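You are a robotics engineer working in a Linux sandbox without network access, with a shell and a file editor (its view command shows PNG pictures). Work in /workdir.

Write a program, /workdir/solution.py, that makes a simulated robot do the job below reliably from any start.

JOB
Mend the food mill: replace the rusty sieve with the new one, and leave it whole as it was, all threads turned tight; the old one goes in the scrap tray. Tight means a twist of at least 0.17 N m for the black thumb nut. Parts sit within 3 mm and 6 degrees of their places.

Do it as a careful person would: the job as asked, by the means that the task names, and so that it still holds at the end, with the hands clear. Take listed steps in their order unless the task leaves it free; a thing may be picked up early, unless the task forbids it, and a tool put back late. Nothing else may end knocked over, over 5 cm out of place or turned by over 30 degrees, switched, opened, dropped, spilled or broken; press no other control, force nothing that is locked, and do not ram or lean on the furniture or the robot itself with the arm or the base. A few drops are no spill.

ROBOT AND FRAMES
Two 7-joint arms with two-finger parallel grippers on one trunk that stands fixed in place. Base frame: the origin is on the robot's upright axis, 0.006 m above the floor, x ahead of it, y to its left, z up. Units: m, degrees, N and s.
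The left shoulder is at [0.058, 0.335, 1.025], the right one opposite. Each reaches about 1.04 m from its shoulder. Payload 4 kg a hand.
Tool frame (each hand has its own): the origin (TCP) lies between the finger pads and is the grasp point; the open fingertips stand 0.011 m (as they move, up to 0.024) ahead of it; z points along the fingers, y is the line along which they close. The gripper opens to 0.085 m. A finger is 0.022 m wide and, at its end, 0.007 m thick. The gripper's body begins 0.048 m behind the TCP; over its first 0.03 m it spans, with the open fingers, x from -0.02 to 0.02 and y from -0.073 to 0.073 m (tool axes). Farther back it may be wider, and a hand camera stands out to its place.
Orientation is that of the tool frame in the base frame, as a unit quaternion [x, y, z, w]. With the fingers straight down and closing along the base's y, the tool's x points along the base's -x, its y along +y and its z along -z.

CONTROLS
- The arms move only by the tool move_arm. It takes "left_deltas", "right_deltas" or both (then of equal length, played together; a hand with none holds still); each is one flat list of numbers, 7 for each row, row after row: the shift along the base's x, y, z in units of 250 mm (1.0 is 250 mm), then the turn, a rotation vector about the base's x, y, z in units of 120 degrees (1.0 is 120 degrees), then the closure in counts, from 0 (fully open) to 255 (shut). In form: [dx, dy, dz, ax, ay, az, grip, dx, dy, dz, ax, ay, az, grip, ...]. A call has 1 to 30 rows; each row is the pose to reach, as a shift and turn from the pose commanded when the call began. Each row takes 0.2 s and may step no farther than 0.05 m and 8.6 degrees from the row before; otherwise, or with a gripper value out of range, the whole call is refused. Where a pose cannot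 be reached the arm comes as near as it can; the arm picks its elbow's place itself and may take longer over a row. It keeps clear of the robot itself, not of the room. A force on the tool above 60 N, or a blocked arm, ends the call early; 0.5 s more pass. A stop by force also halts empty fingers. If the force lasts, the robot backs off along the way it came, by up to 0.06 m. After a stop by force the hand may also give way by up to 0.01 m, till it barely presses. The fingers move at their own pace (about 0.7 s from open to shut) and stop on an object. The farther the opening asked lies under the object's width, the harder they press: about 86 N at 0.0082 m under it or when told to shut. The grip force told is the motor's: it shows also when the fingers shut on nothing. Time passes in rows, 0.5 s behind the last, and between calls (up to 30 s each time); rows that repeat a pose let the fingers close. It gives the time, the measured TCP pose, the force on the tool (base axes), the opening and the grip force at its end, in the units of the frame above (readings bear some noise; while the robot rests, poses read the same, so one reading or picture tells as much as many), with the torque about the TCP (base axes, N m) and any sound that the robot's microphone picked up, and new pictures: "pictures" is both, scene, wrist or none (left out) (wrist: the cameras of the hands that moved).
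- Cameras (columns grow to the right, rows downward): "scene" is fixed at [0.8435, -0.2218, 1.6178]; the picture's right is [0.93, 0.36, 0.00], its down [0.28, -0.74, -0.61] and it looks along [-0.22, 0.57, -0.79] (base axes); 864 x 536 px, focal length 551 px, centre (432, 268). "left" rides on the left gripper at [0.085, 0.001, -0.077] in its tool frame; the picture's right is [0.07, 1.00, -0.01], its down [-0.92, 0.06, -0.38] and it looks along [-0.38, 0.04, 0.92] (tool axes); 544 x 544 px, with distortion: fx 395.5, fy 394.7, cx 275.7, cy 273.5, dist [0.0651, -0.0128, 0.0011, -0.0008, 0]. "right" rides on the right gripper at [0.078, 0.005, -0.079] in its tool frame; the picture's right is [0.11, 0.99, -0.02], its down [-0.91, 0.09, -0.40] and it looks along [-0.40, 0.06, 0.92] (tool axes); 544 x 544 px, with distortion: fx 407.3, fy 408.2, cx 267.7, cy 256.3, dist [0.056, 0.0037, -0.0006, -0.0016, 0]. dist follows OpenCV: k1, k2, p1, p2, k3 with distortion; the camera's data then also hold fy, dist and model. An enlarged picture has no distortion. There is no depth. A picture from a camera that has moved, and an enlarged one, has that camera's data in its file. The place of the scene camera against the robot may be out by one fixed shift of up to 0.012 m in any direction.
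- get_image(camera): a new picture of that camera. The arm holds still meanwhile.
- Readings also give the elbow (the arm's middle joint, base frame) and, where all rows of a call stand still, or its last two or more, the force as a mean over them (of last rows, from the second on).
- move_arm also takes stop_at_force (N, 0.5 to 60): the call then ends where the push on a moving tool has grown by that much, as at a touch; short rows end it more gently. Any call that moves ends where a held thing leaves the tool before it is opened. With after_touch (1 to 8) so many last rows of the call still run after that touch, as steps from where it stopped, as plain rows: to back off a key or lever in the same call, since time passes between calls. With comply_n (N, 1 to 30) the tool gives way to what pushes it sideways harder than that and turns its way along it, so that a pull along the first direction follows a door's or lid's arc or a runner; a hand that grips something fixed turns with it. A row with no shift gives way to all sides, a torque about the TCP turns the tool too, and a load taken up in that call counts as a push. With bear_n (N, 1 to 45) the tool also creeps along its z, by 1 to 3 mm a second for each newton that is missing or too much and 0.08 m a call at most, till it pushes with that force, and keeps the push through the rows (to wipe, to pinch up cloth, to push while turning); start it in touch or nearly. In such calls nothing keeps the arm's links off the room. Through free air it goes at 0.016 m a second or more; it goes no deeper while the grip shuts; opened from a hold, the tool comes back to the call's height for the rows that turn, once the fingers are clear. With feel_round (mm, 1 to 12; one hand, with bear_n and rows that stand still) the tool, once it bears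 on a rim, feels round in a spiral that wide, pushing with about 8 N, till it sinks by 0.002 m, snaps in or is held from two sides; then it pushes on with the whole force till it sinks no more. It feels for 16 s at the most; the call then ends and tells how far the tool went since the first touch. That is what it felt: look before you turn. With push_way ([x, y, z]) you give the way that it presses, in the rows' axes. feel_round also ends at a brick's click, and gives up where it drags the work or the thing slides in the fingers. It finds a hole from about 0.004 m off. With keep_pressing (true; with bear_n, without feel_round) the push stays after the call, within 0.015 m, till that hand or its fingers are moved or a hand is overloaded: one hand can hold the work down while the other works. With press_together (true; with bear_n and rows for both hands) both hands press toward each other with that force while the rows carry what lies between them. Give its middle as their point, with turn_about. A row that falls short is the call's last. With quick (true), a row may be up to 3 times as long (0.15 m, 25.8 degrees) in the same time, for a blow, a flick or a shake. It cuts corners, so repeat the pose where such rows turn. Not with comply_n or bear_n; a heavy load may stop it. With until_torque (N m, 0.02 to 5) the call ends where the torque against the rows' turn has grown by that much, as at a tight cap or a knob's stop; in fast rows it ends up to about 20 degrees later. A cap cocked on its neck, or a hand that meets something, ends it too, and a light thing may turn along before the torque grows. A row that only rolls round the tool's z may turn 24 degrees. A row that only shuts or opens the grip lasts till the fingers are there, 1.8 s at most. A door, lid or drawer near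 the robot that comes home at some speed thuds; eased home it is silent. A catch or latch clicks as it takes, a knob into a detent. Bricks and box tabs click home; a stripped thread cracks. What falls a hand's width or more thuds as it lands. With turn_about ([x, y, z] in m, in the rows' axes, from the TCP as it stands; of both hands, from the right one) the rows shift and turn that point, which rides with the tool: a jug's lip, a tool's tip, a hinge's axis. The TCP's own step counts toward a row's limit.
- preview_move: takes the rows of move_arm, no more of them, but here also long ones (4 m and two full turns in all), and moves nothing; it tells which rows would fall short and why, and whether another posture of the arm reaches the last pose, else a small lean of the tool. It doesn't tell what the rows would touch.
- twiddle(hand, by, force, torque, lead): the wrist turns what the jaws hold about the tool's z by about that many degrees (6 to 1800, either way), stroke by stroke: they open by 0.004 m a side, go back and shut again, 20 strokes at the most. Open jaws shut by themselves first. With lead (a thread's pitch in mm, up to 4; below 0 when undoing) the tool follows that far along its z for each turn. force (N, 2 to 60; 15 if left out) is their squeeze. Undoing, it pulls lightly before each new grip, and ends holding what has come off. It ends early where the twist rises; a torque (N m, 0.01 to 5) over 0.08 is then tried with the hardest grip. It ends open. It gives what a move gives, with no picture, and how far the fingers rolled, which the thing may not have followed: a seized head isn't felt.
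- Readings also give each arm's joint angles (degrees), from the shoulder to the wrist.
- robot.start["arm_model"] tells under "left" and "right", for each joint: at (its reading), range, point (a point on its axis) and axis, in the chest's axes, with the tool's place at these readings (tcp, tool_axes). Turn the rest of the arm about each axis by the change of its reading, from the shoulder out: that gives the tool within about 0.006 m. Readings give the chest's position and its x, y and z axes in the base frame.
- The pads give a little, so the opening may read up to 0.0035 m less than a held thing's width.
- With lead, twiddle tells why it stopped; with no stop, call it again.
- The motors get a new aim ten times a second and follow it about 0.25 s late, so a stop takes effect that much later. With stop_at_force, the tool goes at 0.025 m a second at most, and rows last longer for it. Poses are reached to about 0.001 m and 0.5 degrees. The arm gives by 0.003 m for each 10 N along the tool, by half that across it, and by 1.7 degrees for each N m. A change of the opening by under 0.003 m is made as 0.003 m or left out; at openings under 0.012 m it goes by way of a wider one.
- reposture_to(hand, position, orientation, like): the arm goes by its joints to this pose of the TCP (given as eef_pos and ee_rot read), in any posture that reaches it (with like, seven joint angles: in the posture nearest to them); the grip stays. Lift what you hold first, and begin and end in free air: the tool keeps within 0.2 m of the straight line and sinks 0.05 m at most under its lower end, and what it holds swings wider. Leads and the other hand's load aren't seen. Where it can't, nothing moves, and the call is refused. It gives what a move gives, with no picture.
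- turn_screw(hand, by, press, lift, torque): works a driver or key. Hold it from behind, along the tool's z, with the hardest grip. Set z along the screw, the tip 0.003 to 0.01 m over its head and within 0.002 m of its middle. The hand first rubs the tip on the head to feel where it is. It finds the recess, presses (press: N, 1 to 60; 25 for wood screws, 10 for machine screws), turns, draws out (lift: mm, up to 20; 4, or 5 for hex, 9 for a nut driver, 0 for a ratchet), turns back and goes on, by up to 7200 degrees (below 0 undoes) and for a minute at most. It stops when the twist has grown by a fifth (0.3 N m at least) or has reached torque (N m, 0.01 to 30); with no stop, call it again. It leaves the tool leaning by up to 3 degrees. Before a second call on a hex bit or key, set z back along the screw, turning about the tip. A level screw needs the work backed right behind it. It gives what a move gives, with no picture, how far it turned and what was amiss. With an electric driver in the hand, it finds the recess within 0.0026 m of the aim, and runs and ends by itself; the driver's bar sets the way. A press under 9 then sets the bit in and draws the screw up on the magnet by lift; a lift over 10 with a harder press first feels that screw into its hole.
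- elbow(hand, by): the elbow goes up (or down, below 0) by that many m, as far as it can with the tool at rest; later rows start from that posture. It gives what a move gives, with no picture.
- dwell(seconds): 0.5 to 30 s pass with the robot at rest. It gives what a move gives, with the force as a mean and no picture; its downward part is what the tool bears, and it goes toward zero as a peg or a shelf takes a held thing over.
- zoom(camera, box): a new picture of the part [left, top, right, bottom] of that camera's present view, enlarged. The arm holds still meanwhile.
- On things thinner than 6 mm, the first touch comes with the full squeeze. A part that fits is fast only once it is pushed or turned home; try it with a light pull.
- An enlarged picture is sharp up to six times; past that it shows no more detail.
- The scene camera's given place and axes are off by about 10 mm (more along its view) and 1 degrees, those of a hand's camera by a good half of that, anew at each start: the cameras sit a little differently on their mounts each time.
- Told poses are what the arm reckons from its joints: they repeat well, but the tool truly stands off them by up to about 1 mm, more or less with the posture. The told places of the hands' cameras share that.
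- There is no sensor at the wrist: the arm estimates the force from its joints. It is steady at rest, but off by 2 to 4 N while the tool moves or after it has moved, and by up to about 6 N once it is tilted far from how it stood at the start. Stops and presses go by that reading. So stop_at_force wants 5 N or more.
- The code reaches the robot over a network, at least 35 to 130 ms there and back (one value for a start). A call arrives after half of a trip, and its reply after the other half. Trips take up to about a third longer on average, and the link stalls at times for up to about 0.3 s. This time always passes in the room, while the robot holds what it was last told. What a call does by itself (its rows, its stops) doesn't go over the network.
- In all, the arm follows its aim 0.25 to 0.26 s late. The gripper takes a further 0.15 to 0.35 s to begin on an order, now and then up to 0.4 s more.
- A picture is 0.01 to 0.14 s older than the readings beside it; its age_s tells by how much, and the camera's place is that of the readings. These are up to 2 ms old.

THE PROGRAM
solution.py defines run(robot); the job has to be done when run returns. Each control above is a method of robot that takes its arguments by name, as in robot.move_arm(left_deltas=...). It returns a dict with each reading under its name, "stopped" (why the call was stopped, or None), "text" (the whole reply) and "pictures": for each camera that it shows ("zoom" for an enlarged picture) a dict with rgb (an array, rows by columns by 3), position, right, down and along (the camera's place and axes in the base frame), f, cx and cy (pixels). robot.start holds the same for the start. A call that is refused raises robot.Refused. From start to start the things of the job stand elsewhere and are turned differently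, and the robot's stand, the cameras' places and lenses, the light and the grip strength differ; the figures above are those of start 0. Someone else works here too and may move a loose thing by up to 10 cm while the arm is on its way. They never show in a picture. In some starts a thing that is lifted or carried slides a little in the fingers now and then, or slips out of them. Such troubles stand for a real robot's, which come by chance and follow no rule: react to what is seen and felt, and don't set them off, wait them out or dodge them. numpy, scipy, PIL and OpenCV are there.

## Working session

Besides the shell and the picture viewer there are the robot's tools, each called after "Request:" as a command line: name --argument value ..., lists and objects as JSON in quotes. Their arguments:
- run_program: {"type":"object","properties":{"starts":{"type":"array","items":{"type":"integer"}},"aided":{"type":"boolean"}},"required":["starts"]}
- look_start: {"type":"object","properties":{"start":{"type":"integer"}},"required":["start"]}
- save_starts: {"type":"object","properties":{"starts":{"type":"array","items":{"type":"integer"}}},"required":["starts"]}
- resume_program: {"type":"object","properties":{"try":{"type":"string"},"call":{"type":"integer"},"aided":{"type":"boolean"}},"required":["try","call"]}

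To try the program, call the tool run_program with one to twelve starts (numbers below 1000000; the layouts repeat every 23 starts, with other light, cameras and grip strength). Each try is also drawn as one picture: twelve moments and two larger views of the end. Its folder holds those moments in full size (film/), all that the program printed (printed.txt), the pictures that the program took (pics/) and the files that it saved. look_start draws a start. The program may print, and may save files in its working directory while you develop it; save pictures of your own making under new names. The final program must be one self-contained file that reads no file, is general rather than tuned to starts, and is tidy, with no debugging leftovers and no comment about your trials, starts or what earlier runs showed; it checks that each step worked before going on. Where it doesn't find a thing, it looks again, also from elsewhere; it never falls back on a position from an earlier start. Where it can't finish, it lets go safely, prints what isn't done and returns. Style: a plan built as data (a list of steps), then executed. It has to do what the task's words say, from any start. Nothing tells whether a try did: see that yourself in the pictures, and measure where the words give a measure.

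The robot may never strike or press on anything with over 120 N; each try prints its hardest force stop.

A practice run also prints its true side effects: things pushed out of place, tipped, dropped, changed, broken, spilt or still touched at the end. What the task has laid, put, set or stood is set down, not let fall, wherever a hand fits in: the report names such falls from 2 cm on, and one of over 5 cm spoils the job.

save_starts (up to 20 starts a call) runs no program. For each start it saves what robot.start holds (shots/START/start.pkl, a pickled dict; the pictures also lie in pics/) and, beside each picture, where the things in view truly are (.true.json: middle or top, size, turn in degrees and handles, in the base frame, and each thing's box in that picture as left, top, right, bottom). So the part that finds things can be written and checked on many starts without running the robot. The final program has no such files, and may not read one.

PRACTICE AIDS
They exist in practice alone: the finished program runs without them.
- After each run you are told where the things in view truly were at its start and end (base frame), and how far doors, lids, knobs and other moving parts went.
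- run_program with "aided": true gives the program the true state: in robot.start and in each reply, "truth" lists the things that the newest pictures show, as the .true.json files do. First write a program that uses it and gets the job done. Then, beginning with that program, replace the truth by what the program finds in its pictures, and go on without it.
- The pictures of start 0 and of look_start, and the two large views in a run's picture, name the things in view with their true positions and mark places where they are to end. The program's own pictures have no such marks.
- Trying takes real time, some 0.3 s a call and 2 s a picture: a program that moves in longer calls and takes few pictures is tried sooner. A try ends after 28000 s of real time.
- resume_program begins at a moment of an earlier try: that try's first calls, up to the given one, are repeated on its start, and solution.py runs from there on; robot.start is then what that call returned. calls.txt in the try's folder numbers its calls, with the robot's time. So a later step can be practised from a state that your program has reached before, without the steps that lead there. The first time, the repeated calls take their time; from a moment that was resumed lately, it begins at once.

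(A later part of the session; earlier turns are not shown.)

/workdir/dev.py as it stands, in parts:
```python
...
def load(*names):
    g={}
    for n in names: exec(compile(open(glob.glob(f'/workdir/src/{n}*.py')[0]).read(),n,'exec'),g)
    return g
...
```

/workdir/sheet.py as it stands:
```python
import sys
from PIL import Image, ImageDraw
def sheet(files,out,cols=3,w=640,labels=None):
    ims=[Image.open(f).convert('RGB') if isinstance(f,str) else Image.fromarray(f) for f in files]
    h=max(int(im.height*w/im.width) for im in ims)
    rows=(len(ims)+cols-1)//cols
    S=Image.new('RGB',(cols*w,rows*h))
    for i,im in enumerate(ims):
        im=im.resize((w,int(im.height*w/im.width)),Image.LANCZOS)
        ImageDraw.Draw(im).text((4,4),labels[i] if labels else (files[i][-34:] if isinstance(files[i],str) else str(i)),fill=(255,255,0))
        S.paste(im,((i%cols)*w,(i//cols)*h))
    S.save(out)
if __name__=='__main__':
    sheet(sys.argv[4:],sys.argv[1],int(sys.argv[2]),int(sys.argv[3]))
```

```bash
cd /workdir && cat src/f_arm.py src/g_bench.py
```

```text
# --------------------------------------------------------------------------------------- arm

UPPER_ARM, FOREARM, HAND, REACH, WIDEST = 0.4208, 0.3143, 0.3095, 0.723, 0.085


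def pointing(heading, lean):
    """The tool's axes with the camera toward the heading, and the fingers leaning that way."""
    return turn(UP * heading) @ turn(-EY * lean) @ np.diag([1.0, -1.0, -1.0])


def between(start, end, share):
    return start.moved((end.p - start.p) * share, turn_between(start.R, end.R) * share)


def at_level(pose, other):
    return Pose(at_height(pose.p, other.p[2]), pose.R)


def orbit(pose, point, angle, rise=0.0):
    """The pose turned about the upright through the point."""
    return upright(point + UP * rise, angle) * pose.moved(-point)


class Arm:
    """One arm with its gripper and camera.

    `aim` is the pose that it is meant to have; `told` is the same as the rounded rows gave it.
    """

    def __init__(self, robot, side):
        self.robot, self.side, self.reply = robot, side, robot.start
        self.sign = 1 if side == "left" else -1
        self.shoulder = np.array([0.06, 0.33 * self.sign, 1.025])
        self.aim = self.told = self.pose
        self.asked, self.camera_error = self.opening, Pose()
        self.mount = self.pose.inverse() * told_camera(robot.start["pictures"][side])

    def reading(self, name):
        return np.array(self.reply[f"{self.side}_{name}"], float)

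    @property
    def pose(self):
        return Pose(self.reading("eef_pos"), Rotation.from_quat(self.reading("ee_rot")).as_matrix())

    @property
    def opening(self):
        return float(self.reading("width"))

    def pinches(self, width):
        return abs(self.opening - width) < 0.002 and self.reading("grip_force") > 8

    def outward(self, point):
        return bearing(point - self.shoulder)

    def spare_reach(self, tool):
        return REACH - np.linalg.norm(tool.p - HAND * tool.axis - self.shoulder)

    def settle(self):
        """Take the pose that the arm has come to as its aim."""
        self.aim = self.told = self.pose

    def send(self, poses, **options):
        """Go through the poses, one to a row. True if the arm was not stopped on the way."""
        count = float(np.clip(255 * (1 - self.asked / WIDEST), 0, 255))
        for first in range(0, len(poses), 30):
            rows = []
            for pose in poses[first:first + 30]:
                shift, vector = (pose.p - self.told.p).round(4), turn_between(self.told.R, pose.R).round(1)
                rows += [*(shift / 0.25).tolist(), *(vector / 120).tolist(), count]
            self.reply = self.robot.move_arm(**{f"{self.side}_deltas": rows}, **options)
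            self.aim, self.told = pose, self.told.moved(shift, vector)
            if "out of reach" in self.reply["text"]:
                self.settle()
                raise Trouble("a place is out of reach")
            if self.reply["stopped"]:
                self.settle()
                return False
        return True

    def grip(self, opening):
        if opening != self.asked:
            self.asked = opening
            self.send([self.aim])

    def move(self, *legs, pace=0.045):
        """Go through free air; each leg is a list of poses, eased into and out of."""
        poses = [self.aim]
        for leg in legs:
            way = [poses[-1], *leg]
            marks = np.cumsum([0] + [max(np.linalg.norm(b.p - a.p) / pace, 1e-6,
                                         np.linalg.norm(turn_between(a.R, b.R)) / 8.4)
                                     for a, b in zip(way, leg)])
            strides = np.r_[0.4, np.ones(max(0, int(np.ceil(marks[-1] - 0.8)))), 0.4]
            if marks[-1] > 0.002:
                for at in np.interp(strides.cumsum() / strides.sum(), marks / marks[-1], range(len(way))):
                    i = min(int(at), len(leg) - 1)
                    poses.append(between(way[i], way[i + 1], at - i))
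        if not self.send(poses[1:]):
            raise Trouble(f"the arm was stopped: {self.reply['stopped']}")

    def feel(self, goal, force=8):
        """Creep to the goal or to a touch. Returns how far above the goal the tool stays."""
        count = int(np.linalg.norm(goal.p - self.aim.p) / 0.003) + 1
        self.send([between(self.aim, goal, (i + 1) / count) for i in range(count)],
                  stop_at_force=force)
        return self.pose.p[2] - goal.p[2]

    def screw(self, point, angle, lead=0.0, pace=23, **options):
        """Turn about the upright through the point, rising by lead for each turn to the left."""
        angles = np.linspace(0, angle, int(abs(angle) / pace) + 2)[1:]
        return self.send([orbit(self.aim, point, a, lead * a / 360) for a in angles], **options)

    def reposture(self, tool):
        """Take the pose with the elbow straight above the line from shoulder to wrist."""
        wrist = tool.p - HAND * tool.axis - self.shoulder
        span, heading = min(np.linalg.norm(wrist), REACH), bearing(wrist)
        elbow = np.arccos((span ** 2 - UPPER_ARM ** 2 - FOREARM ** 2) / (2 * UPPER_ARM * FOREARM))
        lift = angle_between(wrist, UP) - np.degrees(np.arcsin(FOREARM * np.sin(elbow) / span))
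        like = [-self.sign * heading, lift, 0, np.degrees(elbow), 0,
                tool.tilt - lift - np.degrees(elbow), -self.sign * wrap(tool.yaw - heading)]
        try:
            self.reply = self.robot.reposture_to(
                hand=self.side, position=tool.p.tolist(), like=np.array(like).tolist(),
                orientation=Rotation.from_matrix(tool.R).as_quat().tolist())
            self.settle()
        except self.robot.Refused:
            self.move([tool])

    def viewpoint(self, point, distance, lean=22, over=0):
        """The most upright pose in reach that sees the point so many degrees over the middle."""
        for lean in range(lean - over, 65, 2):
            R = pointing(self.outward(point), lean)
            tool = Pose(point - R @ self.mount(turn(EX * over) @ UP * distance), R)
            if self.spare_reach(tool) > 0.01:
                break
        return tool

    def view(self):
        rows, columns = self.robot.start["pictures"][self.side]["rgb"].shape[:2]
        reply = self.robot.zoom(camera=self.side, box=[0, 0, columns, rows])
        return View(reply["pictures"]["zoom"], self.camera_error, [fingers(self.pose, self.opening)])


# ------------------------------------------------------------------------ finding and handling

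ROUGH_TABLE, ROUGH_SIZE = 0.72, 0.96      # only for aiming the first look
EASY_LEAN, STEEPEST_IN_BOWL = 20, 28
LIGHT, FIRM, HARDEST = 0.0025, 0.0055, WIDEST     # how far under a thing's width the jaws are sent


class Bench:
    """What is known of the things on the table, and the ways to find and handle them."""

    def __init__(self, robot):
        self.robot = robot
        self.arms = [Arm(robot, side) for side in ("left", "right")]
        self.arm = self.helper = self.table = None
        self.bowl, self.bridge, self.crank = (
            Thing("bowl", BOWL), Thing("bridge", BRIDGE), Thing("crank", CRANK))
        self.studs = [Thing("stud", STUD), Thing("stud", STUD)]
        self.nuts = [Thing("thumb nut", NUT), Thing("thumb nut", NUT)]
        self.old, self.new = Thing("rusty sieve", RUSTY_SIEVE), Thing("new sieve", SIEVE)
        self.tray = Thing("scrap tray", TRAY)
        self.helping_hand = Thing("helping hand", HELPING_HAND)
        self.works = [self.crank, self.bridge]
        self.mill = [self.bowl, *self.works, *self.studs, *self.nuts, self.old]
        self.things = [*self.mill, self.new, self.tray, self.helping_hand]
        self.load = {}      # thing in the hand: its pose in the tool's frame

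    @property
    def held(self):
        return next(iter(self.load), None)

    # Looking

    def others(self, things):
        return [thing for thing in self.things if thing.pose and thing not in things]

    def note(self, things, seen):
        """Take over the poses seen; the rest of the mill goes with the bowl."""
        if self.bowl in things:
            change = seen[things.index(self.bowl)].pose * self.bowl.pose.inverse()
            for part in self.mill:
                part.pose = change * part.pose
        for thing, sighting in zip(things, seen):
            thing.pose, thing.size, thing.share = sighting.pose, sighting.size, sighting.share

    def group_of(self, thing):
        """The things by which this one is found."""
        if thing in self.mill:
            return [part for part in (self.bowl, self.bridge, *self.studs) if part in self.mill]
        return self.works if thing in self.works else [thing]

    def sight(self, view, thing, radius=0.015):
        """Find the thing in the picture, within radius of where it was last."""
        group = self.group_of(thing)
        twist = group[0].kind.period / 2
        if twist > 45 and radius < 0.05:
            twist = 8
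        own = [freedom(0.0003, twist=0.3 if part in self.mill else 5) * (part is self.bridge)
               for part in group]
        ignored = self.mill if thing in self.mill and radius > 0.05 else group
        growth = 0.1 * (thing is self.tray and not self.load)
        guess = [thing.at(thing.pose, ROUGH_SIZE)] if growth else group
        seen = locate(view, guess, radius, twist, growth, self.others(ignored), own)
        if seen and thing not in self.mill and apart(seen[0].pose.p, self.bowl.pose.p) < 0.06:
            return False
        if seen:
            self.note(group, seen)
        return bool(seen)

    def overlook(self, point):
        """A picture of the table round the point from high above."""
        if not self.load:
            self.arm.grip(WIDEST)
        self.travel(self.arm.viewpoint(at_height(point, self.table.height), 0.44, over=20 * bool(self.load)))
        view = self.look()
        if not self.load:
            self.table.update(view)
        return view

    def sweep(self):
        """Look down on each part of the table in turn, and give the pictures."""
        cells = self.table.cells
        left = apart(cells, self.arm.shoulder) < 1.0
        for _ in range(7):
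            gain = ndimage.uniform_filter((left & self.table.bare) * 1.0, 60) * self.table.bare
            gain *= (apart(cells, self.arm.shoulder) < 0.9) * (0.6 - apart(cells, self.bowl.pose.p))
            if gain.max() < 0.015:
                return
            point = cells[np.unravel_index(gain.argmax(), gain.shape)]
            left &= apart(cells, point) > 0.22
            yield self.overlook(point), point

    def seek(self, thing):
        """Find a thing that is not where it was: from above that place, then from elsewhere."""
        if thing.pose and self.sight(self.overlook(self.group_of(thing)[0].pose.p), thing, 0.16):
            return
        for view, point in self.sweep():
            if self.sight_anew(view, thing, point):
                return
        raise Trouble(f"the {thing.name} is not to be seen")

    def sight_anew(self, view, thing, point):
        group = self.group_of(thing)
        before = [part.at(part.pose) for part in group]
        self.note(group, [part.at(upright(point - UP * group[0].kind.foot * part.size))
                          for part in group])
        if self.sight(view, thing, 0.3):
            return True
        self.note(group, before)
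        return False

    def inspect(self, thing, hover):
        """Go to the pose that hover() gives and find the thing from there. Returns the picture."""
        for _ in range(3):
            self.travel(hover())
            view = self.look()
            if self.sight(view, thing):
                return view
            self.seek(thing)
        raise Trouble(f"the {thing.name} does not show clearly from near")

    def look(self):
        """A picture, from which the pose of what is held is taken anew."""
        view, tool = self.arm.view(), self.arm.pose
        if self.load:
            held = [thing.at(tool * pose) for thing, pose in self.load.items()]
            own = [freedom(0.0002, 0.0005, 0.3, 3) * (thing is self.bridge) for thing in self.load]
            twist = 2 * (held[0].kind.period > 0)
            seen = refine([view], held, freedom(0.0007, 0.0002, 0.5, twist), own, spans=(6, 3, 2))
            if credit(seen) < 0.7:
                slid, = search(view, held, 0.012, 25, axis=tool.R[:, 1])
                slid = refine([view], slid, freedom(0.002, 0.002, 3, 2 * twist), own)
                seen = slid if credit(slid) > credit(seen) + 0.1 else seen
            self.note(list(self.load), seen)
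            self.load = {thing: tool.inverse() * thing.pose for thing in self.load}
            view.cover(self.load)
        return view

    # Moving

    def travel(self, goal):
        """Go to the pose over whatever stands between, no higher than is needed."""
        arm, start = self.arm, self.arm.aim
        parts = [fingers(Pose(), arm.opening), *(thing.at(pose) for thing, pose in self.load.items())]
        carried = np.vstack([part.surface() for part in parts] + [arm.mount(ring(0.035, 0.02, 8))])
        swerve = (wrap(goal.yaw - arm.outward(goal.p)) - wrap(start.yaw - arm.outward(start.p))
                  + wrap(arm.outward(goal.p) - arm.outward(start.p)))
        way = [between(start, goal.moved(vector=-UP * swerve), share).moved(vector=UP * swerve * share)
               for share in np.linspace(0, 1, 21)]
        standing = np.vstack([thing.surface() for thing in self.others(self.load)])
        level = -np.inf
        for pose in way if apart(start.p, goal.p) > 0.01 or abs(swerve) > 20 else ():
            points = pose(carried)
            under = np.where(apart(points[:, None], standing) < 0.025, standing[:, 2], self.table.height)
            level = max(level, pose.p[2] + 0.012 + (under.max(1) - points[:, 2]).max())
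        for pose in way:
            pose.p[2] = max(pose.p[2], level)
        arm.move([way[0]], way[1:], [goal], pace=0.025 if self.load else 0.045)
        self.check_load()

    def check_load(self):
        for thing, pose in self.load.items():
            thing.pose = self.arm.pose * pose
        if self.load and not self.pinches(self.held):
            lost, self.load = self.held, {}
            raise Trouble(f"the {lost.name} has slipped out of the fingers")

    def pinches(self, thing):
        return self.arm.pinches(thing.kind.width * thing.size)

    def grasp(self, thing, lean, swerve=0.0, rise=0.0):
        """The tool's pose for holding an upright thing; a nut is taken by two of its flats."""
        heading = self.arm.outward(thing.pose.p) + swerve
        if thing.kind is NUT:
            heading += wrap(thing.pose.yaw - heading, NUT.period)
        R = pointing(heading, lean)
        height = 0.008 * np.cos(np.radians(lean)) + 0.011 * np.sin(np.radians(lean)) + rise
        return Pose(thing.middle + UP * height - R[:, 2] * (fingertip(thing.kind.width) - 0.008), R)

    def lean_for(self, thing, least=EASY_LEAN, swerve=0.0):
        """The least lean with which the hand gets to the thing and a little above it."""
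        for lean in range(least, 60):
            if self.arm.spare_reach(self.grasp(thing, lean, swerve, 0.03)) > 0:
                return lean
        raise Trouble(f"the {thing.name} is out of reach")

    def open_round(self, thing):
        self.arm.grip(thing.kind.width * thing.size + 0.011)

    def squeeze(self, thing, by=FIRM):
        self.arm.grip(thing.kind.width * thing.size - by)
        if not self.pinches(thing):
            raise Trouble(f"the fingers have missed the {thing.name}")

    def reach_round(self, thing, tool):
        """Bring the open fingers straight down to both sides of the thing."""
        self.arm.move([tool.moved(UP * 0.024)])
        if self.arm.feel(tool) > 0.003:
            raise Trouble(f"something is in the way at the {thing.name}")

    def take(self, things, tool, squeeze=FIRM):
        self.reach_round(things[0], tool)
        self.squeeze(things[0], squeeze)
        self.hold(things)

    def hold(self, things):
        self.load = {thing: self.arm.pose.inverse() * thing.pose for thing in things}
        self.mill = [part for part in self.mill if part not in things]

    def lift(self, by):
        self.arm.move([self.arm.aim.moved(UP * by)], pace=0.012)
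        self.check_load()

    def holding_at(self, place, swerve=0.0):
        """The tool's pose that stands what it holds upright at the place."""
        held = self.load[self.held]
        R = pointing(self.arm.outward(place) + swerve, 0)
        R = swing(R @ held.axis, UP) @ R
        return Pose(place - R @ held.p, R)

    def lower(self, tool, slow=0.008):
        """Bring what is held down to rest, the last part of the way by feel."""
        self.arm.move([at_level(tool, self.arm.aim)], [tool.moved(UP * slow)], pace=0.02)
        short = self.arm.feel(tool)
        self.check_load()
        return short < 0.003

    def let_go(self):
        thing, self.load = self.held, {}
        self.open_round(thing)
        self.lift(0.03)

    def free_spot(self, footprint):
        """The roomiest place in reach for a footprint of discs (offset to the left, radius)."""
        arm, table = self.arm, self.table
        spots = table.cells[::2, ::2][table.bare[::2, ::2]]
        spots = spots[apart(spots, self.bowl.pose.p) < 0.5]
        standing = cKDTree(np.vstack([thing.surface() for thing in self.others(self.load)])[:, :2])
        left = unit(np.cross(UP, spots - arm.shoulder))
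        room = [[arm.spare_reach(self.holding_at(spot + UP * 0.12)) + 0.02 for spot in spots]]
        for offset, radius in footprint:
            centres = spots + offset * left
            room += [table.margin(centres) - radius, standing.query(centres[:, :2])[0] - radius - 0.02]
        room = np.where(np.array(room[0]) > 0.02, np.min(room, axis=0), -1)
        best = (np.minimum(room, 0.03) - 0.1 * apart(spots, arm.aim.p)).argmax()
        if room[best] < -0.02:
            raise Trouble("there is no room on the table")
        return spots[best]

    def park(self, footprint):
        """Stand what is held on a bare part of the table."""
        thing = self.held
        place = self.free_spot(footprint) - UP * thing.kind.foot * thing.size
        self.travel(self.holding_at(place + UP * 0.018))
        self.look()
        if not self.lower(self.holding_at(place)):
            raise Trouble(f"the {thing.name} does not come down to the table")
        self.let_go()
```

```bash
cd /workdir && cat src/h_job.py
```

```text
# --------------------------------------------------------------------------------------- job

NUT_ROOM = [(0.0, 0.07)]
WORKS_ROOM = [(-0.11, 0.035), (0.0, 0.085), (0.11, 0.035)]
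SWEEP = 126                       # degrees to either side in a stroke on a thumb nut
FREE_TURNS = 4                    # that a thumb nut surely makes before it comes to its seat
TIGHT, SAFE_TWIST = 0.17, 0.22


class Job(Bench):
    """The steps of the repair. Each can be begun again after it has raised Trouble."""

    def glimpse_mill(self, view):
        """Where the picture shows a blue bridge across a red handle, or None."""
        group = [part.at(upright((0.6, 0, ROUGH_TABLE)), ROUGH_SIZE) for part in (self.bowl, self.bridge)]
        pivot = centre_of(group[0])
        shifts = np.array([(x, y, 0) for x in steps_within(0.45, 0.008) for y in steps_within(1, 0.008)])
        near_red = ndimage.maximum_filter(view.colours["red"], int(0.25 * view.f / (view.camera.p - pivot)[2]))
        shifts = shifts[view.sample(near_red, view.project(pivot + shifts), 0) > 0.5]
        scores = np.array([colour_match(view, regrouped(group, pivot, vector=UP * yaw), shifts)
                           for yaw in range(0, 360, 5)])
        if scores.size and scores.max() > 0.6:
            yaw, place = np.unravel_index(scores.argmax(), scores.shape)
            return group[0].pose.moved(shifts[place], UP * 5 * yaw)
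        return None

    def first_views(self):
        yield View(self.robot.get_image(camera="scene")["pictures"]["scene"])
        for arm in self.arms:
            arm.reposture(Pose(arm.shoulder + (0.42, 0, 0.08), pointing(0, 45)))
        yield View(self.robot.get_image(camera="scene")["pictures"]["scene"])
        for arm in self.arms:
            yield arm.view()

    def find_mill(self):
        for scene in self.first_views():
            rough = self.glimpse_mill(scene)
            if rough:
                break
        else:
            raise Trouble("the mill is not to be seen")
        self.arm, self.helper = sorted(self.arms, key=lambda arm: apart(arm.shoulder, rough.p))
        heading = self.helper.outward(rough.p)
        self.rest = Pose(self.helper.shoulder + 0.33 * toward(heading), pointing(heading, 0))
        self.helper.reposture(self.rest)
        self.measure_mill(rough)
        scene.told = scene.told.moved(self.bowl.pose.p - rough.p)
        self.table = Table(self.bowl.pose.p)
        self.table.update(scene, apart(self.table.cells, self.bowl.pose.p) < 0.25)

    def measure_mill(self, rough):
        """Get the mill's pose and size, and the true seat of the camera, from four sides."""
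        arm, views, pixels, keys = self.arm, [], [], ring(0.09, RIM, 8)
        group = [part.at(rough, ROUGH_SIZE) for part in (self.bowl, self.bridge)]
        stands = [lambda mill: arm.viewpoint(mill(UP * RIM), 0.38),
                  lambda mill: arm.viewpoint(mill((0.04, 0, RIM)), 0.28, lean=40),
                  lambda mill: Pose(mill(UP * 0.19), pointing(arm.outward(mill.p) + 80, 0)),
                  lambda mill: Pose(mill(UP * 0.17), pointing(arm.outward(mill.p) - 80, 0))]
        for stand in stands:
            arm.reposture(stand(group[0].pose))
            views.append(arm.view())
            views[-1].error = views[0].error
            group = locate(views[-1], group, *((0.03, 3, 0.1) if pixels else (0.16, 40, 0.12)))
            if not group:
                raise Trouble("the mill does not show clearly")
            bowl, _ = refine(views[-1:], group, freedom(0.003, 0.01, 1, 2, 0.03))
            pixels.append(views[-1].project(bowl.outward(keys)))
            group = bowl, _ = calibrate(views, pixels, group, keys)
        group += search(views[0], [self.crank.at(bowl.pose, bowl.size)], 0.002, 180)[0]
        own = [freedom(), freedom(0.0005, 0.0002, 0, 0.3), freedom(0.001, 0.0002, 0.3, 2)]
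        for spans in ((6, 3, 2), (2, 2)):
            self.assemble(group[0])
            group = refine(views, group, freedom(0.005, 0.005, 0, 2, 0.02), own, self.nuts, True, spans)
        if min(part.share for part in group) < 0.55:
            raise Trouble("the pictures of the mill do not agree")
        arm.camera_error = views[0].error
        self.assemble(group[0])
        self.note([self.bowl, self.bridge, self.crank], group)
        self.crank_turn = wrap(self.crank.pose.yaw - self.bowl.pose.yaw)
        self.first_yaw, self.drawn = self.bowl.pose.yaw, np.zeros(3)

    def assemble(self, bowl):
        """Take every part of the mill to be in its place on this bowl."""
        for part in self.mill:
            part.pose, part.size = bowl.pose, bowl.size
        for stud, nut, side in zip(self.studs, self.nuts, (1, -1)):
            stud.pose = Pose(bowl.outward(EY * side * STUD_OUT), bowl.pose.R)
            nut.pose = upright(self.seat_on(stud))
        self.old.pose, self.new.size = upright(bowl.outward(UP * SIEVE_SEAT)), bowl.size

    def survey_table(self):
        for view, point in self.sweep():
            for thing in (self.new, self.tray):
                if not thing.pose:
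                    self.sight_anew(view, thing, point)
            if self.new.pose and self.tray.pose:
                return
        raise Trouble(f"the {(self.tray if self.new.pose else self.new).name} is not to be seen")

    # Holding the mill still

    def handle_grasp(self, bowl):
        return Pose(bowl.outward(HANDLE), pointing(bowl.pose.yaw, 70))

    def turn_handle_to_robot(self):
        """Bring the handle into the reach of the helping hand, and both nuts into the other's."""
        yaw = bearing(self.bowl.pose.p)
        bowl = self.bowl.at(upright(self.bowl.pose.p, yaw))
        over_nuts = [Pose(bowl.outward((0, side * STUD_OUT, 0.15)), pointing(0, 0)) for side in (1, -1)]
        spare = min(self.helper.spare_reach(self.handle_grasp(bowl)), *map(self.arm.spare_reach, over_nuts))
        self.slide_mill(yaw, toward(yaw) * np.clip(spare - 0.01, -0.1, 0))

    def turn_mill_back(self):
        self.slide_mill(self.first_yaw, -self.drawn)

    def slide_mill(self, yaw, shift):
        """Take the mill by its bridge, turn it on its feet to this yaw and shift it."""
        arm, bowl, bridge = self.arm, self.bowl, self.bridge
        halfway = bowl.pose.yaw + wrap(yaw - bowl.pose.yaw) / 2
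        side = 90 if wrap(arm.outward(bowl.pose.p) - halfway) > -20 else -90

        def tool(rise=0.0):
            heading = bowl.pose.yaw + side
            above = UP * (fingertip(BRIDGE.width) + rise)
            return Pose(bridge.middle - toward(heading) * 0.055 * bridge.size + above, pointing(heading, 0))

        self.open_round(bridge)
        self.inspect(bowl, lambda: tool(0.08))
        self.reach_round(bridge, tool())
        self.squeeze(bridge, HARDEST)
        start, goal = bowl.pose, upright(bowl.pose.p + shift, yaw)
        hand = start.inverse() * arm.aim
        arm.move([between(start, goal, share) * hand for share in np.linspace(0, 1, 30)], pace=0.005)
        self.note([bowl], [bowl.at(goal)])
        self.drawn = self.drawn + shift
        self.open_round(bridge)
        self.inspect(bowl, lambda: tool(0.08))
        if abs(wrap(bowl.pose.yaw - yaw)) > 4:
            raise Trouble("the mill has not turned with the hand")

    def hold_handle(self):
        helper, width = self.helper, HANDLE_WIDTH * self.bowl.size
        self.inspect(self.bowl, lambda: self.arm.viewpoint(self.bowl.pose(UP * RIM), 0.28))
        tool = self.helping_hand.pose = self.handle_grasp(self.bowl)
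        helper.grip(width + 0.025)
        helper.move([tool.moved(UP * 0.06)], [tool.moved(UP * 0.035)])
        if helper.feel(tool) > 0.004:
            raise Trouble("something is in the way at the mill's handle")
        helper.grip(width - FIRM)
        if not helper.pinches(width):
            raise Trouble("the fingers have missed the mill's handle")

    def release_handle(self):
        helper = self.helper
        if self.helping_hand.pose:
            helper.grip(HANDLE_WIDTH + 0.025)
            helper.move([helper.aim.moved(UP * 0.06)], [self.rest])
            self.helping_hand.pose = None

    # The thumb nuts

    def seat_on(self, stud):
        return stud.outward(UP * NUT_SEAT)

    def inspect_nut(self, nut, stud, swerve):
        """Find a nut on its stud. Returns how high it stands over its seat."""
        self.open_round(nut)
        view = self.inspect(nut, lambda: self.grasp(nut, 0, swerve, 0.03))
        seen = locate(view, [nut], 0.008, 18)
        if not seen:
            raise Trouble("the thumb nut does not stand on its stud")
        seat, ray = self.seat_on(stud), centre_of(seen[0]) - view.camera.p
        along = (seat - seen[0].pose.p)[:2] @ ray[:2] / (ray[:2] @ ray[:2])
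        nut.pose = seen[0].pose.moved(along * ray)
        return nut.pose.p[2] - seat[2]

    def swerve_at(self, nut):
        return wrap(self.arm.aim.yaw - self.arm.outward(nut.pose.p))

    def wind(self, nut, angle, **options):
        """Turn the gripped nut, following its thread. False if the hand was stopped."""
        before = self.swerve_at(nut)
        free = self.arm.screw(nut.pose.p, angle, PITCH * nut.size, **options)
        angle = angle if free else self.swerve_at(nut) - before
        nut.pose = nut.pose.moved(UP * PITCH * nut.size * angle / 360, UP * angle)
        return free

    def regrip(self, nut, swerve, squeeze):
        self.open_round(nut)
        self.arm.screw(nut.pose.p, NUT.period * round((swerve - self.swerve_at(nut)) / NUT.period))
        self.squeeze(nut, squeeze)

    def take_off_nut(self, end):
        nut, stud = self.nuts[end], self.studs[end]
        if nut in self.mill:
            self.unscrew(nut, stud)
        if self.load:
            self.park(NUT_ROOM)

    def unscrew(self, nut, stud):
        height = self.inspect_nut(nut, stud, 18 - SWEEP)
        free = nut.pose.p[2] + (THREAD + 0.0006) * nut.size - np.clip(height - 0.0015, 0, 0.005)
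        self.reach_round(nut, self.grasp(nut, 0, 18 - SWEEP))
        self.squeeze(nut, HARDEST)
        self.wind(nut, 40, pace=8)
        self.wind(nut, SWEEP - self.swerve_at(nut))
        while nut.pose.p[2] < free:
            self.regrip(nut, -SWEEP, FIRM)
            self.wind(nut, SWEEP - self.swerve_at(nut))
        self.sight(self.arm.view(), stud)
        mill, before = self.mill, stud.pose.p
        self.hold([nut])
        self.lift(0.009)
        if not self.sight(self.look(), stud) or apart(stud.pose.p, before) > 0.0025:
            self.lift(-0.009)
            self.mill = mill
            self.let_go()
            raise Trouble("the thumb nut has not come off")

    def screw_on_nut(self, end):
        nut, stud = self.nuts[end], self.studs[end]
        if nut in self.mill:
            self.inspect_nut(nut, stud, SWEEP - 18)
            self.reach_round(nut, self.grasp(nut, 0, SWEEP - 18))
        else:
            self.set_nut_on(nut, stud)
            for _ in range(FREE_TURNS * 180 // SWEEP):
                self.wind(nut, -SWEEP - self.swerve_at(nut))
                self.regrip(nut, SWEEP, FIRM)
        self.tighten(nut, stud)
        self.lift(0.03)
        if self.inspect_nut(nut, stud, 0) > 0.0015:
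            raise Trouble("the thumb nut sticks above its seat")

    def set_nut_on(self, nut, stud):
        self.fetch([nut], 0, FIRM)
        aside = -0.012 * toward(self.arm.outward(stud.pose.p) + SWEEP)
        view = self.inspect(stud, lambda: self.holding_at(self.seat_on(stud) + aside + UP * 0.028, SWEEP))
        seen = locate(view, [stud], 0.001, behind=self.others([stud]))
        seat = self.seat_on(seen[0] if seen else stud)
        if not self.lower(self.holding_at(seat + UP * (THREAD * nut.size - 0.0005), SWEEP), 0.01):
            raise Trouble("the thumb nut does not go over its stud")
        self.load = {}
        self.mill.append(nut)

    def twist_let_go(self, nut):
        """Open the fingers, and give the twist that they had kept up on the nut."""
        held = self.arm.reading("torque")[2]
        self.open_round(nut)
        return held - self.arm.reading("torque")[2]

    # The works and the sieves

    def fetch(self, things, least=EASY_LEAN, squeeze=HARDEST):
        """Take the things into the hand by the first of them, unless they are there already."""
        thing = things[0]
        if self.held is thing:
            return
        self.open_round(thing)
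        rise = 0.03 if thing.kind is NUT else 0.06
        view = self.inspect(thing, lambda: self.grasp(thing, self.lean_for(thing, least), rise=rise))
        if thing in self.mill:
            seen = locate(view, [thing], 0.004, thing.kind.period / 2, behind=self.others([thing]))
            if not seen:
                raise Trouble(f"the {thing.name} is not in its place in the mill")
            self.note([thing], seen)
        self.take(things, self.grasp(thing, self.lean_for(thing, least)), squeeze)

    def lift_out_works(self):
        if self.crank in self.mill:
            self.fetch(self.works)
            self.lift(0.04)
        if self.load:
            self.park(WORKS_ROOM)

    def scrap_old_sieve(self):
        def place(rise=0.0):
            return self.tray.pose(UP * (TRAY_FLOOR + rise))

        if not self.load:
            self.inspect(self.tray, lambda: self.arm.viewpoint(place(), 0.3))
        needed = self.lean_for(self.old.at(upright(place())))
        self.fetch([self.old], min(needed, STEEPEST_IN_BOWL))
        tilt = max(0, needed - STEEPEST_IN_BOWL)

        def tool(rise=0.0):
            middle = place(rise + 0.052 * np.sin(np.radians(tilt)))
            return Pose(middle, turn(toward(self.arm.outward(middle) - 90) * tilt)) * self.holding_at(middle).moved(-middle)

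        self.inspect(self.tray, lambda: tool(0.06).moved(-0.03 * toward(self.arm.outward(place()))))
        self.lower(tool())
        self.let_go()

    def fit_new_sieve(self):
        def tool(rise=0.0):
            return self.holding_at(self.bowl.outward(UP * SIEVE_SEAT) + UP * rise)

        self.fetch([self.new])
        self.inspect(self.bowl, lambda: tool(0.1))
        if not self.lower(tool(), 0.012):
            raise Trouble("the new sieve does not go down to its seat")
        self.let_go()
        self.mill.append(self.new)

    def put_back_works(self):
        def tool(rise=0.0):
            held = self.load[self.bridge]
            return self.bowl.pose.moved(UP * rise) * held.inverse()

        self.fetch(self.works)
        self.inspect(self.bowl, lambda: tool(0.075).moved(self.bowl.pose.R[:, 0] * 0.025))
        if not self.lower(tool(), 0.028):
            raise Trouble("the bridge does not go down over the studs")
        for part in self.works:
            part.pose = upright(self.bowl.pose.p, part.pose.yaw)
        self.mill += self.works
        self.let_go()

    def recover(self):
        """After a trouble, keep what is still held, let go of all else, and back off."""
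        if not self.table:
            return
        if self.load and not self.pinches(self.held):
            self.load = {}
        if not self.load:
            self.arm.grip(max(self.arm.asked, min(self.arm.opening + 0.011, 0.045)))
        self.arm.move([self.arm.aim.moved(UP * 0.03)], pace=0.012)

    def stand_clear(self):
        self.arm.move([self.arm.aim.moved(UP * 0.03)])
        self.overlook(self.bowl.pose.p)


PLAN = [
    ("find the mill", Job.find_mill),
    ("turn the mill's handle to the robot", Job.turn_handle_to_robot),
    ("find the new sieve and the scrap tray", Job.survey_table),
    ("hold the mill by its handle", Job.hold_handle),
    ("take off the first thumb nut", Job.take_off_nut, 0),
    ("take off the second thumb nut", Job.take_off_nut, 1),
    ("let go of the handle", Job.release_handle),
    ("lift out the crank, bridge and paddle", Job.lift_out_works),
    ("put the rusty sieve in the scrap tray", Job.scrap_old_sieve),
    ("lay the new sieve in the bowl", Job.fit_new_sieve),
    ("put back the crank, bridge and paddle", Job.put_back_works),
    ("hold the mill by its handle again", Job.hold_handle),
    ("screw the second thumb nut tight", Job.screw_on_nut, 1),
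    ("screw the first thumb nut tight", Job.screw_on_nut, 0),
    ("let go of the handle again", Job.release_handle),
    ("turn the mill back as it stood", Job.turn_mill_back),
    ("stand clear", Job.stand_clear),
]


def attempt(job, step, details):
    for _ in range(5):
        try:
            step(job, *details)
            return True
        except Trouble as trouble:
            print(f"Trouble: {trouble}")
            job.recover()
    return False


def run(robot):
    job = Job(robot)
    for index, (_, step, *details) in enumerate(PLAN):
        if not attempt(job, step, details):
            print("Not done:", "; ".join(title for title, *_ in PLAN[index:]))
            return
```

```bash
cd /workdir && ls runs | tail -5 && cat runs/026_start5/log.txt | cut -c1-200 | tail -32; echo; cat runs/026_start17/log.txt | cut -c1-200 | tail -12; cat ed.py tl.py rv.py exp.py dev.py
```

```text
024_start5
025_start17
025_start5
026_start17
026_start5
16 50     grip 1 l p(546.5 577.0 816.2) e(-0.1 -0.9 -0.3) r0.2 F[1, 0, 0] Tz-0.18 w20.4 g39 j[-17, 46, 18, 83, -16, 53, 9]
17 55     move 21 l p(628.2 567.2 816.0) e(0.4 -0.1 -0.5) r0.3 F[-1, -1, -1] Tz-0.16 w20.4 g39 j[-4, 58, 43, 66, -38, 69, -90]
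18 56     grip 1 l p(628.2 567.2 816.1) e(0.4 -0.1 -0.4) r0.3 F[-1, 0, -2] Tz-0.11 w31.2 g0 j[-4, 58, 43, 66, -38, 69, -90]
19 58     move 3 l p(628.0 567.6 896.5) e(0.2 0.3 -0.0) r0.3 F[0, 0, -1] Tz-0.17 w31.2 g0 j[-4, 54, 46, 60, -37, 79, -92]
20 58   view
20 58   seen bowl (591.2 603.8 721.2) yaw 45.2 tilt 0.0 size 0.931 share 0.93
20 58   seen bridge (591.3 603.6 721.1) yaw 45.5 tilt 0.0 size 0.931 share 0.93 err(0.3 0.6 0.2) true yaw 46.0 tilt 0
20 58 STEP 2 find the new sieve and the scrap tray real 49
21 60     grip 1 l p(628.0 567.3 896.0) e(0.2 0.0 -0.5) r0.3 F[0, 0, -1] Tz-0.17 w85.2 g0 j[-4, 54, 46, 60, -37, 79, -92]
22 64     move 16 l p(710.0 504.5 1059.7) e(0.0 -0.3 -0.8) r0.2 F[0, 0, 0] Tz-0.09 w85.2 g0 j[-4, 36, 23, 59, -16, 65, 6]
23 64   view
23 64   seen new sieve (854.0 435.3 721.2) yaw 0.0 tilt 0.0 size 0.931 share 0.73 err(-0.0 -0.7 0.4) true yaw -70.0 tilt 0
23 64   NOT SIGHTED scrap tray
24 70     move 9 l p(547.7 791.9 1060.6) e(0.1 -0.4 0.1) r0.3 F[1, -1, 1] Tz-0.23 w85.2 g0 j[-28, 37, 30, 60, -21, 66, 9]
25 70   view
25 70   NOT SIGHTED scrap tray
26 76     move 6 l p(739.6 760.2 1054.4) e(0.3 0.0 -0.8) r0.2 F[-1, -2, 1] Tz-0.12 w85.2 g0 j[-24, 52, 28, 34, -24, 65, 5]
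27 76   view
27 76   NOT SIGHTED scrap tray
28 82     move 12 l p(825.5 313.7 1058.5) e(-0.5 0.7 -0.1) r0.3 F[-1, -1, 0] Tz-0.07 w85.2 g0 j[9, 47, 22, 41, -18, 66, 5]
29 82   view
29 82   seen scrap tray (904.7 286.4 722.9) yaw -39.6 tilt 0.0 size 0.884 share 0.94
29 82 STEP 3 hold the mill by its handle real 75
30 89     move 10 l p(586.3 577.2 980.5) e(1.3 -0.7 -1.2) r0.3 F[-1, 0, 1] Tz0.01 w85.2 g0 j[-6, 27, 28, 91, -19, 44, 13]
31 89   view
31 89   seen bowl (590.6 603.6 721.2) yaw 45.0 tilt 0.0 size 0.931 share 0.89
31 89   seen bridge (590.8 603.5 721.1) yaw 45.6 tilt 0.0 size 0.931 share 0.93 err(-0.2 0.5 0.2) true yaw 46.0 tilt 0
32 91     grip 1 r p(233.3 -49.5 1025.1) e(0.1 0.0 -0.1) r0.0 F[-1, 2, 1] Tz-0.04 w47.2 g0 j[60, 5, 2, 106, 0, 69, 1]
33 95     move 17 r p(472.6 485.9 836.6) e(0.5 0.8 0.3) r0.2 F[-2, 1, 2] Tz-0.27 w47.2 g0 j[92, 84, 59, 58, -10, -4, -55]
34 98     feel 12 r p(472.8 484.8 800.4) e(0.7 -0.3 -0.9) r0.3 F[0, 1, 3] Tz-0.15 w47.2 g0 j[93, 88, 61, 56, -14, -4, -56]
35 100     grip 1 r p(472.7 484.8 801.5) e(0.6 -0.3 0.2) r0.3 F[0, 1, 5] Tz-0.09 w22.4 g19 j[93, 88, 61, 56, -13, -4, -56]
35 100 END real 89

29 82   view
29 82   seen new sieve (359.2 -777.5 717.1) yaw 0.0 tilt 0.0 size 0.990 share 0.71 err(0.2 0.5 -0.0) true yaw -70.0 tilt 0
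29 82 STEP 3 hold the mill by its handle real 75
30 86     move 11 r p(660.0 -427.0 973.0) e(-0.1 -0.1 0.0) r0.3 F[-2, 2, 1] Tz-0.09 w85.3 g0 j[-22, 31, -22, 85, 18, 45, -15]
31 86   view
31 86   seen bowl (669.0 -440.8 717.1) yaw -34.2 tilt 0.0 size 0.990 share 0.91
31 86   seen bridge (669.0 -440.6 716.9) yaw -34.0 tilt 0.0 size 0.990 share 0.79 err(0.0 0.4 0.1) true yaw -34.0 tilt 0
32 88     grip 1 l p(269.6 74.9 1024.7) e(-0.2 0.1 0.1) r0.0 F[1, 0, 1] Tz0.12 w49.3 g0 j[53, 5, 3, 106, 0, 69, 1]
33 92     move 15 l p(520.3 -340.8 837.8) e(-1.3 -0.2 0.6) r0.2 F[3, 3, 0] Tz-0.14 w49.3 g0 j[97, 81, 62, 84, -6, -15, -64]
34 95     feel 12 l p(521.2 -340.9 803.3) e(-0.4 -0.3 1.1) r0.3 F[2, 3, -1] Tz0.05 w49.3 g0 j[97, 85, 63, 82, -10, -15, -64]
35 97     grip 1 l p(521.1 -340.7 803.2) e(-0.5 -0.1 1.0) r0.3 F[2, 3, 0] Tz0.31 w23.6 g56 j[97, 85, 63, 82, -10, -15, -64]
35 97 END real 87
import glob
def ed(name,*pairs):
    f=glob.glob(f'/workdir/src/{name}*.py')[0] if not name.endswith('.py') else name;s=open(f).read()
    for a,b in zip(pairs[::2],pairs[1::2]):
        if isinstance(a,tuple):
            i=s.index(a[0]);j=s.index(a[1],i+1) if a[1] else len(s);s=s[:i]+b+s[j:]
        else:
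            assert s.count(a)==1,(s.count(a),a);s=s.replace(a,b)
    open(f,'w').write(s)
from dev import *
import re
run,step=sys.argv[1:3];lim=int(sys.argv[3]) if len(sys.argv)>3 else 1500
on=False;o='';last=None
for l in open(f'runs/{run}/log.txt'):
    if ' STEP ' in l: on=l.split()[3] in step.split(',')
    if not on: continue
    w=l.split();m=re.search(r'p\((\S+) (\S+) (\S+)\).*F\[(.*)\] Tz(\S+) w\S+ g(\d+)',l)
    if ' STEP ' in l: o+=f'\n[{w[0]} STEP {w[3]}]'
    elif m:
        last=m
        if w[2]=='screw' and m[6]!='0': o+=f' {"S" if int(w[3])>5 else ""}{float(m[5])*100:.0f}'+(f'(F{m[4].replace(" ","")})' if int(w[3])>5 else '')
        if w[2]=='move' and m[6]!='0' and int(w[3])<3: o+=f' P{float(m[5])*100:.0f}(F{m[4].replace(" ","")})'
    elif w[2:3]==['view']:
        tr=P(f'runs/{run}/v{int(w[0]):03d}.pkl')['truth'];p=np.array([float(last[i]) for i in (1,2,3)])/1000
        if tr and T(tr,'black thumb nut') and T(tr,'food mill bowl'):
            t=min(T(tr,'black thumb nut'),key=lambda t:np.linalg.norm(t['centre']-p));b=T(tr,'food mill bowl')[0];s=f'<{b["yaw"]:.0f} z{(t["centre"][2]-b["centre"][2])*1000:.0f}>';rel=(t['yaw']-b['yaw'])%360
            if s!=globals().get('ps'): o+=s
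            ps=s
    elif w[2:3] in(['gained'],['twist']): o+=f' {w[2][0]}={w[3]}'+(f' r{globals().get("rel",0):.0f} |{w[0]}' if w[2]=='twist' else '')
    elif 'NOT SIGHTED' in l: o+='?'
    elif 'TROUBLE' in l: o+=' !!'+' '.join(w[3:10])
print(run,o[:lim])
from dev import *
G=ALL();ims=[];lab=[]
cols,w=int(sys.argv[1]),int(sys.argv[2]);raw=False
for a in sys.argv[3:]:
    if a=='raw': raw=True;continue
    if 'start' in a: run=a;continue
    for n in (views_of(run) if a=='all' else [int(a)]):
        v=RV(G,run,n);ims.append(draw(v,[] if raw else [t for t in v.things if t.pose]));lab.append(f'{run} {n}')
sheet(ims,'v/a.jpg',cols,w,lab)

def run(robot):
    global _S
    _S=_Spy(robot);d=pickle.load(open('/workdir/runs/'+RESUME,'rb'));now=robot.start;_S.start=d['start']
    j=_S.job=Job(_S);_restore(j,d);a=j.arm
    nut,stud=j.nuts[0],j.studs[0]
    def tr():
        t=min([t for t in _S.truth if 'nut' in t['name']],key=lambda t:apart(t['centre'],nut.pose.p));b=[t for t in _S.truth if 'bowl' in t['name']][0];return t,b
    def st():
        j.sight(a.view(),stud,0.03);t,b=tr();u=unit((j.bowl.pose.p-stud.pose.p)*(1,1,0));T=a.reading('torque')
        return '[%.0f M%.1f F%.0f y%.0f%s n%d]'%(T[2]*100,T@np.cross(UP,u),a.reading('ft_force')[2],b['yaw'],' t%d'%b['tilt'] if b['tilt'] else '',wrap(t['yaw']-b['yaw']))
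    u=unit((j.bowl.pose.p-stud.pose.p)*(1,1,0));side=wrap(bearing(u)+90-a.outward(nut.pose.p),180)
    print('height',j.inspect_nut(nut,stud,108),'side',side)
    j.reach_round(nut,j.grasp(nut,0,108));j.squeeze(nut,FIRM);y0=j.bowl.pose.yaw;n=0
    while abs(j.bowl.pose.yaw-y0)<1.5 and n<60:
        if j.swerve_at(nut)<-110: j.regrip(nut,108,FIRM)
        j.wind(nut,-9);o=st();n+=1
    print(n*9,o);j.open_round(nut)
    for dz,tilt,off,sg in ((0,0,0,-1),(2,0,0,-1),(5,0,90,-1),(5,0,0,-1),(5,3,0,-1),(8,5,0,-1),(12,5,0,-1),(12,5,90,-1)):
        s=side-np.sign(side)*off
        a.view();t,b=tr();nut.pose=upright(j.seat_on(stud),t['yaw']+18)
        a.move([j.grasp(nut,0,s-sg*14)]);j.squeeze(nut,HARDEST);g=a.reading('grip_force')
        u=unit((j.bowl.pose.p-stud.pose.p)*(1,1,0));c=nut.pose.p+UP*0.01
        a.strain=Pose(c-UP*dz/1000,turn(np.cross(UP,u)*tilt))*Pose(-c);a.send([a.aim]*2)
        o=[st()];y0=j.bowl.pose.yaw
        for i in range(5):
            j.wind(nut,sg*5,pace=8);o.append(st())
            if abs(j.bowl.pose.yaw-y0)>1.5: break
        j.open_round(nut);a.strain=Pose();o.append(st())
        print(dz,tilt,off,sg,' '.join(o))
import glob,pickle,sys,json
import numpy as np,cv2
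from sheet import sheet
def load(*names):
    g={}
    for n in names: exec(compile(open(glob.glob(f'/workdir/src/{n}*.py')[0]).read(),n,'exec'),g)
    return g
def P(f): return pickle.load(open(f,'rb'))
def draw(view,bodies,behind=(),k=2,col=(0,255,0),crop=None):
    im=cv2.resize(view.rgb,None,fx=k,fy=k,interpolation=cv2.INTER_CUBIC)
    im=(255*(im/255.)**0.7).astype(np.uint8);allp=[]
    for b in bodies:
        pts,_=b.edges(view.camera.p,[*bodies,*behind,*view.hand])
        for u in view.project(b.outward(pts)):
            u=np.clip((u+0.5)*k-0.5,-5000,5000);allp.append(u)
            cv2.circle(im,(int(round(u[0])),int(round(u[1]))),1,col,-1)
    if crop is not None and allp:
        a=np.array(allp);c=(a.min(0)+a.max(0))/2;h=int((a.max(0)-a.min(0)).max()/2+crop);h=min(h,min(im.shape[:2])//2)
        c=np.clip(c,h,np.array(im.shape[1::-1])-h).astype(int);im=im[c[1]-h:c[1]+h,c[0]-h:c[0]+h]
    return np.ascontiguousarray(im)
def T(tr,name): return [t for t in tr if t['name']==name]
def HV(g,f,err=None):
    pic=P(f);return g['View'](pic,err or g['Pose'](),[g['fingers'](g['Pose'](*pic['tool'][:2]),pic['tool'][2])])
def mm(v): return (np.array(v)*1000).round(1).tolist()
def ALL(): return load(*[f.split('/')[-1][:2] for f in sorted(glob.glob('/workdir/src/*.py'))])
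def RV(g,run,n,err=None):
    d=P(glob.glob(f'/workdir/runs/{run}/v{n:03d}.pkl')[0]);Pose=g['Pose'];R=d['told'][1]
    pic=dict(rgb=cv2.imdecode(d['png'],1),f=d['f'],cx=d['centre'][0]+.5,cy=d['centre'][1]+.5,position=d['told'][0],right=R[:,0],down=R[:,1],along=R[:,2])
    v=g['View'](pic,err or Pose(*d['error']),[g['fingers'](Pose(*d['tool'][:2]),d['tool'][2])]);v.tool=Pose(*d['tool'][:2]);v.opening=d['tool'][2];v.truth=d['truth'];v.bare=d['bare']
    K={'helping hand':'HELPING_HAND','bowl':'BOWL','crank':'CRANK','bridge':'BRIDGE','stud':'STUD','thumb nut':'NUT','rusty sieve':'RUSTY_SIEVE','new sieve':'SIEVE','scrap tray':'TRAY'}
    v.things=[g['Thing'](n,g[K[n]],p and Pose(*p),s) for n,p,s,_,_ in d['things']];v.load=[t for t,x in zip(v.things,d['things']) if x[3]]
    return v
def views_of(run): return [int(f[-7:-4]) for f in sorted(glob.glob(f'/workdir/runs/{run}/v???.pkl'))]
```

```bash
cd /workdir && python3 -c "
import pickle,pprint
s=pickle.load(open('shots/5/start.pkl','rb'))
pprint.pprint(s['arm_model'],width=200)
"; ls runs/026_start5 runs/026_start5/film
```

```text
{'left': {'at': [-36.75, 21.8, 5.53, 83.82, -2.14, 74.48, -137.54],
          'axis': [[0.0, 0.0, -1.0], [-0.5983, 0.8012, 0.0], [0.2975, 0.2222, 0.9285], [-0.6672, 0.744, 0.0358], [0.7109, 0.6504, -0.2675], [-0.675, 0.7378, -0.0002], [0.0002, 0.0, -1.0]],
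          'point': [[0.06, 0.33, -0.1284], [0.0568, 0.3343, 0.0], [0.1156, 0.3862, 0.1953], [0.1824, 0.4282, 0.3904], [0.3349, 0.559, 0.3345], [0.4103, 0.6278, 0.3061], [0.4104, 0.6276, 0.1387]],
          'range': [[-175.0, 175.0], [-126.0, 126.0], [-175.0, 175.0], [2.0, 145.0], [-175.0, 175.0], [-117.0, 117.0], [-175.0, 175.0]],
          'slides': [False, False, False, False, False, False, False],
          'tcp': [0.4105, 0.6276, -0.0034],
          'tool_axes': [[-1.0, 0.0001, -0.0002], [0.0001, 1.0, 0.0], [0.0002, 0.0, -1.0]]},
 'right': {'at': [48.04, 24.51, -0.95, 80.23, 0.4, 75.26, 130.97],
           'axis': [[0.0, 0.0, 1.0], [-0.7436, 0.6687, 0.0], [-0.2774, -0.3085, -0.9099], [-0.7535, 0.6574, 0.0069], [-0.6344, -0.7299, 0.2544], [-0.7547, 0.656, 0.0001], [0.0, -0.0001, 1.0]],
           'point': [[0.06, -0.33, -0.1284], [0.064, -0.3336, 0.0], [0.1271, -0.273, 0.1914], [0.1806, -0.2039, 0.3829], [0.3081, -0.0475, 0.3299], [0.3752, 0.0299, 0.303], [0.375, 0.03, 0.1355]],
           'range': [[-175.0, 175.0], [-126.0, 126.0], [-175.0, 175.0], [2.0, 145.0], [-175.0, 175.0], [-117.0, 117.0], [-175.0, 175.0]],
           'slides': [False, False, False, False, False, False, False],
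           'tcp': [0.375, 0.03, -0.0065],
           'tool_axes': [[-1.0, 0.0005, 0.0], [0.0005, 1.0, 0.0001], [0.0, 0.0001, -1.0]]}}
runs/026_start5:
calls.txt
film
film.png
log.txt
pics
printed.txt
solution.py
state1.pkl
state2.pkl
state3.pkl
v004.pkl
v006.pkl
v008.pkl
v010.pkl
v013.pkl
v020.pkl
v023.pkl
v025.pkl
v027.pkl
v029.pkl
v031.pkl

runs/026_start5/film:
00_0s.png
01_0s.png
02_16s.png
03_22s.png
04_38s.png
05_44s.png
06_56s.png
07_64s.png
08_76s.png
09_82s.png
10_95s.png
11_100s.png
```

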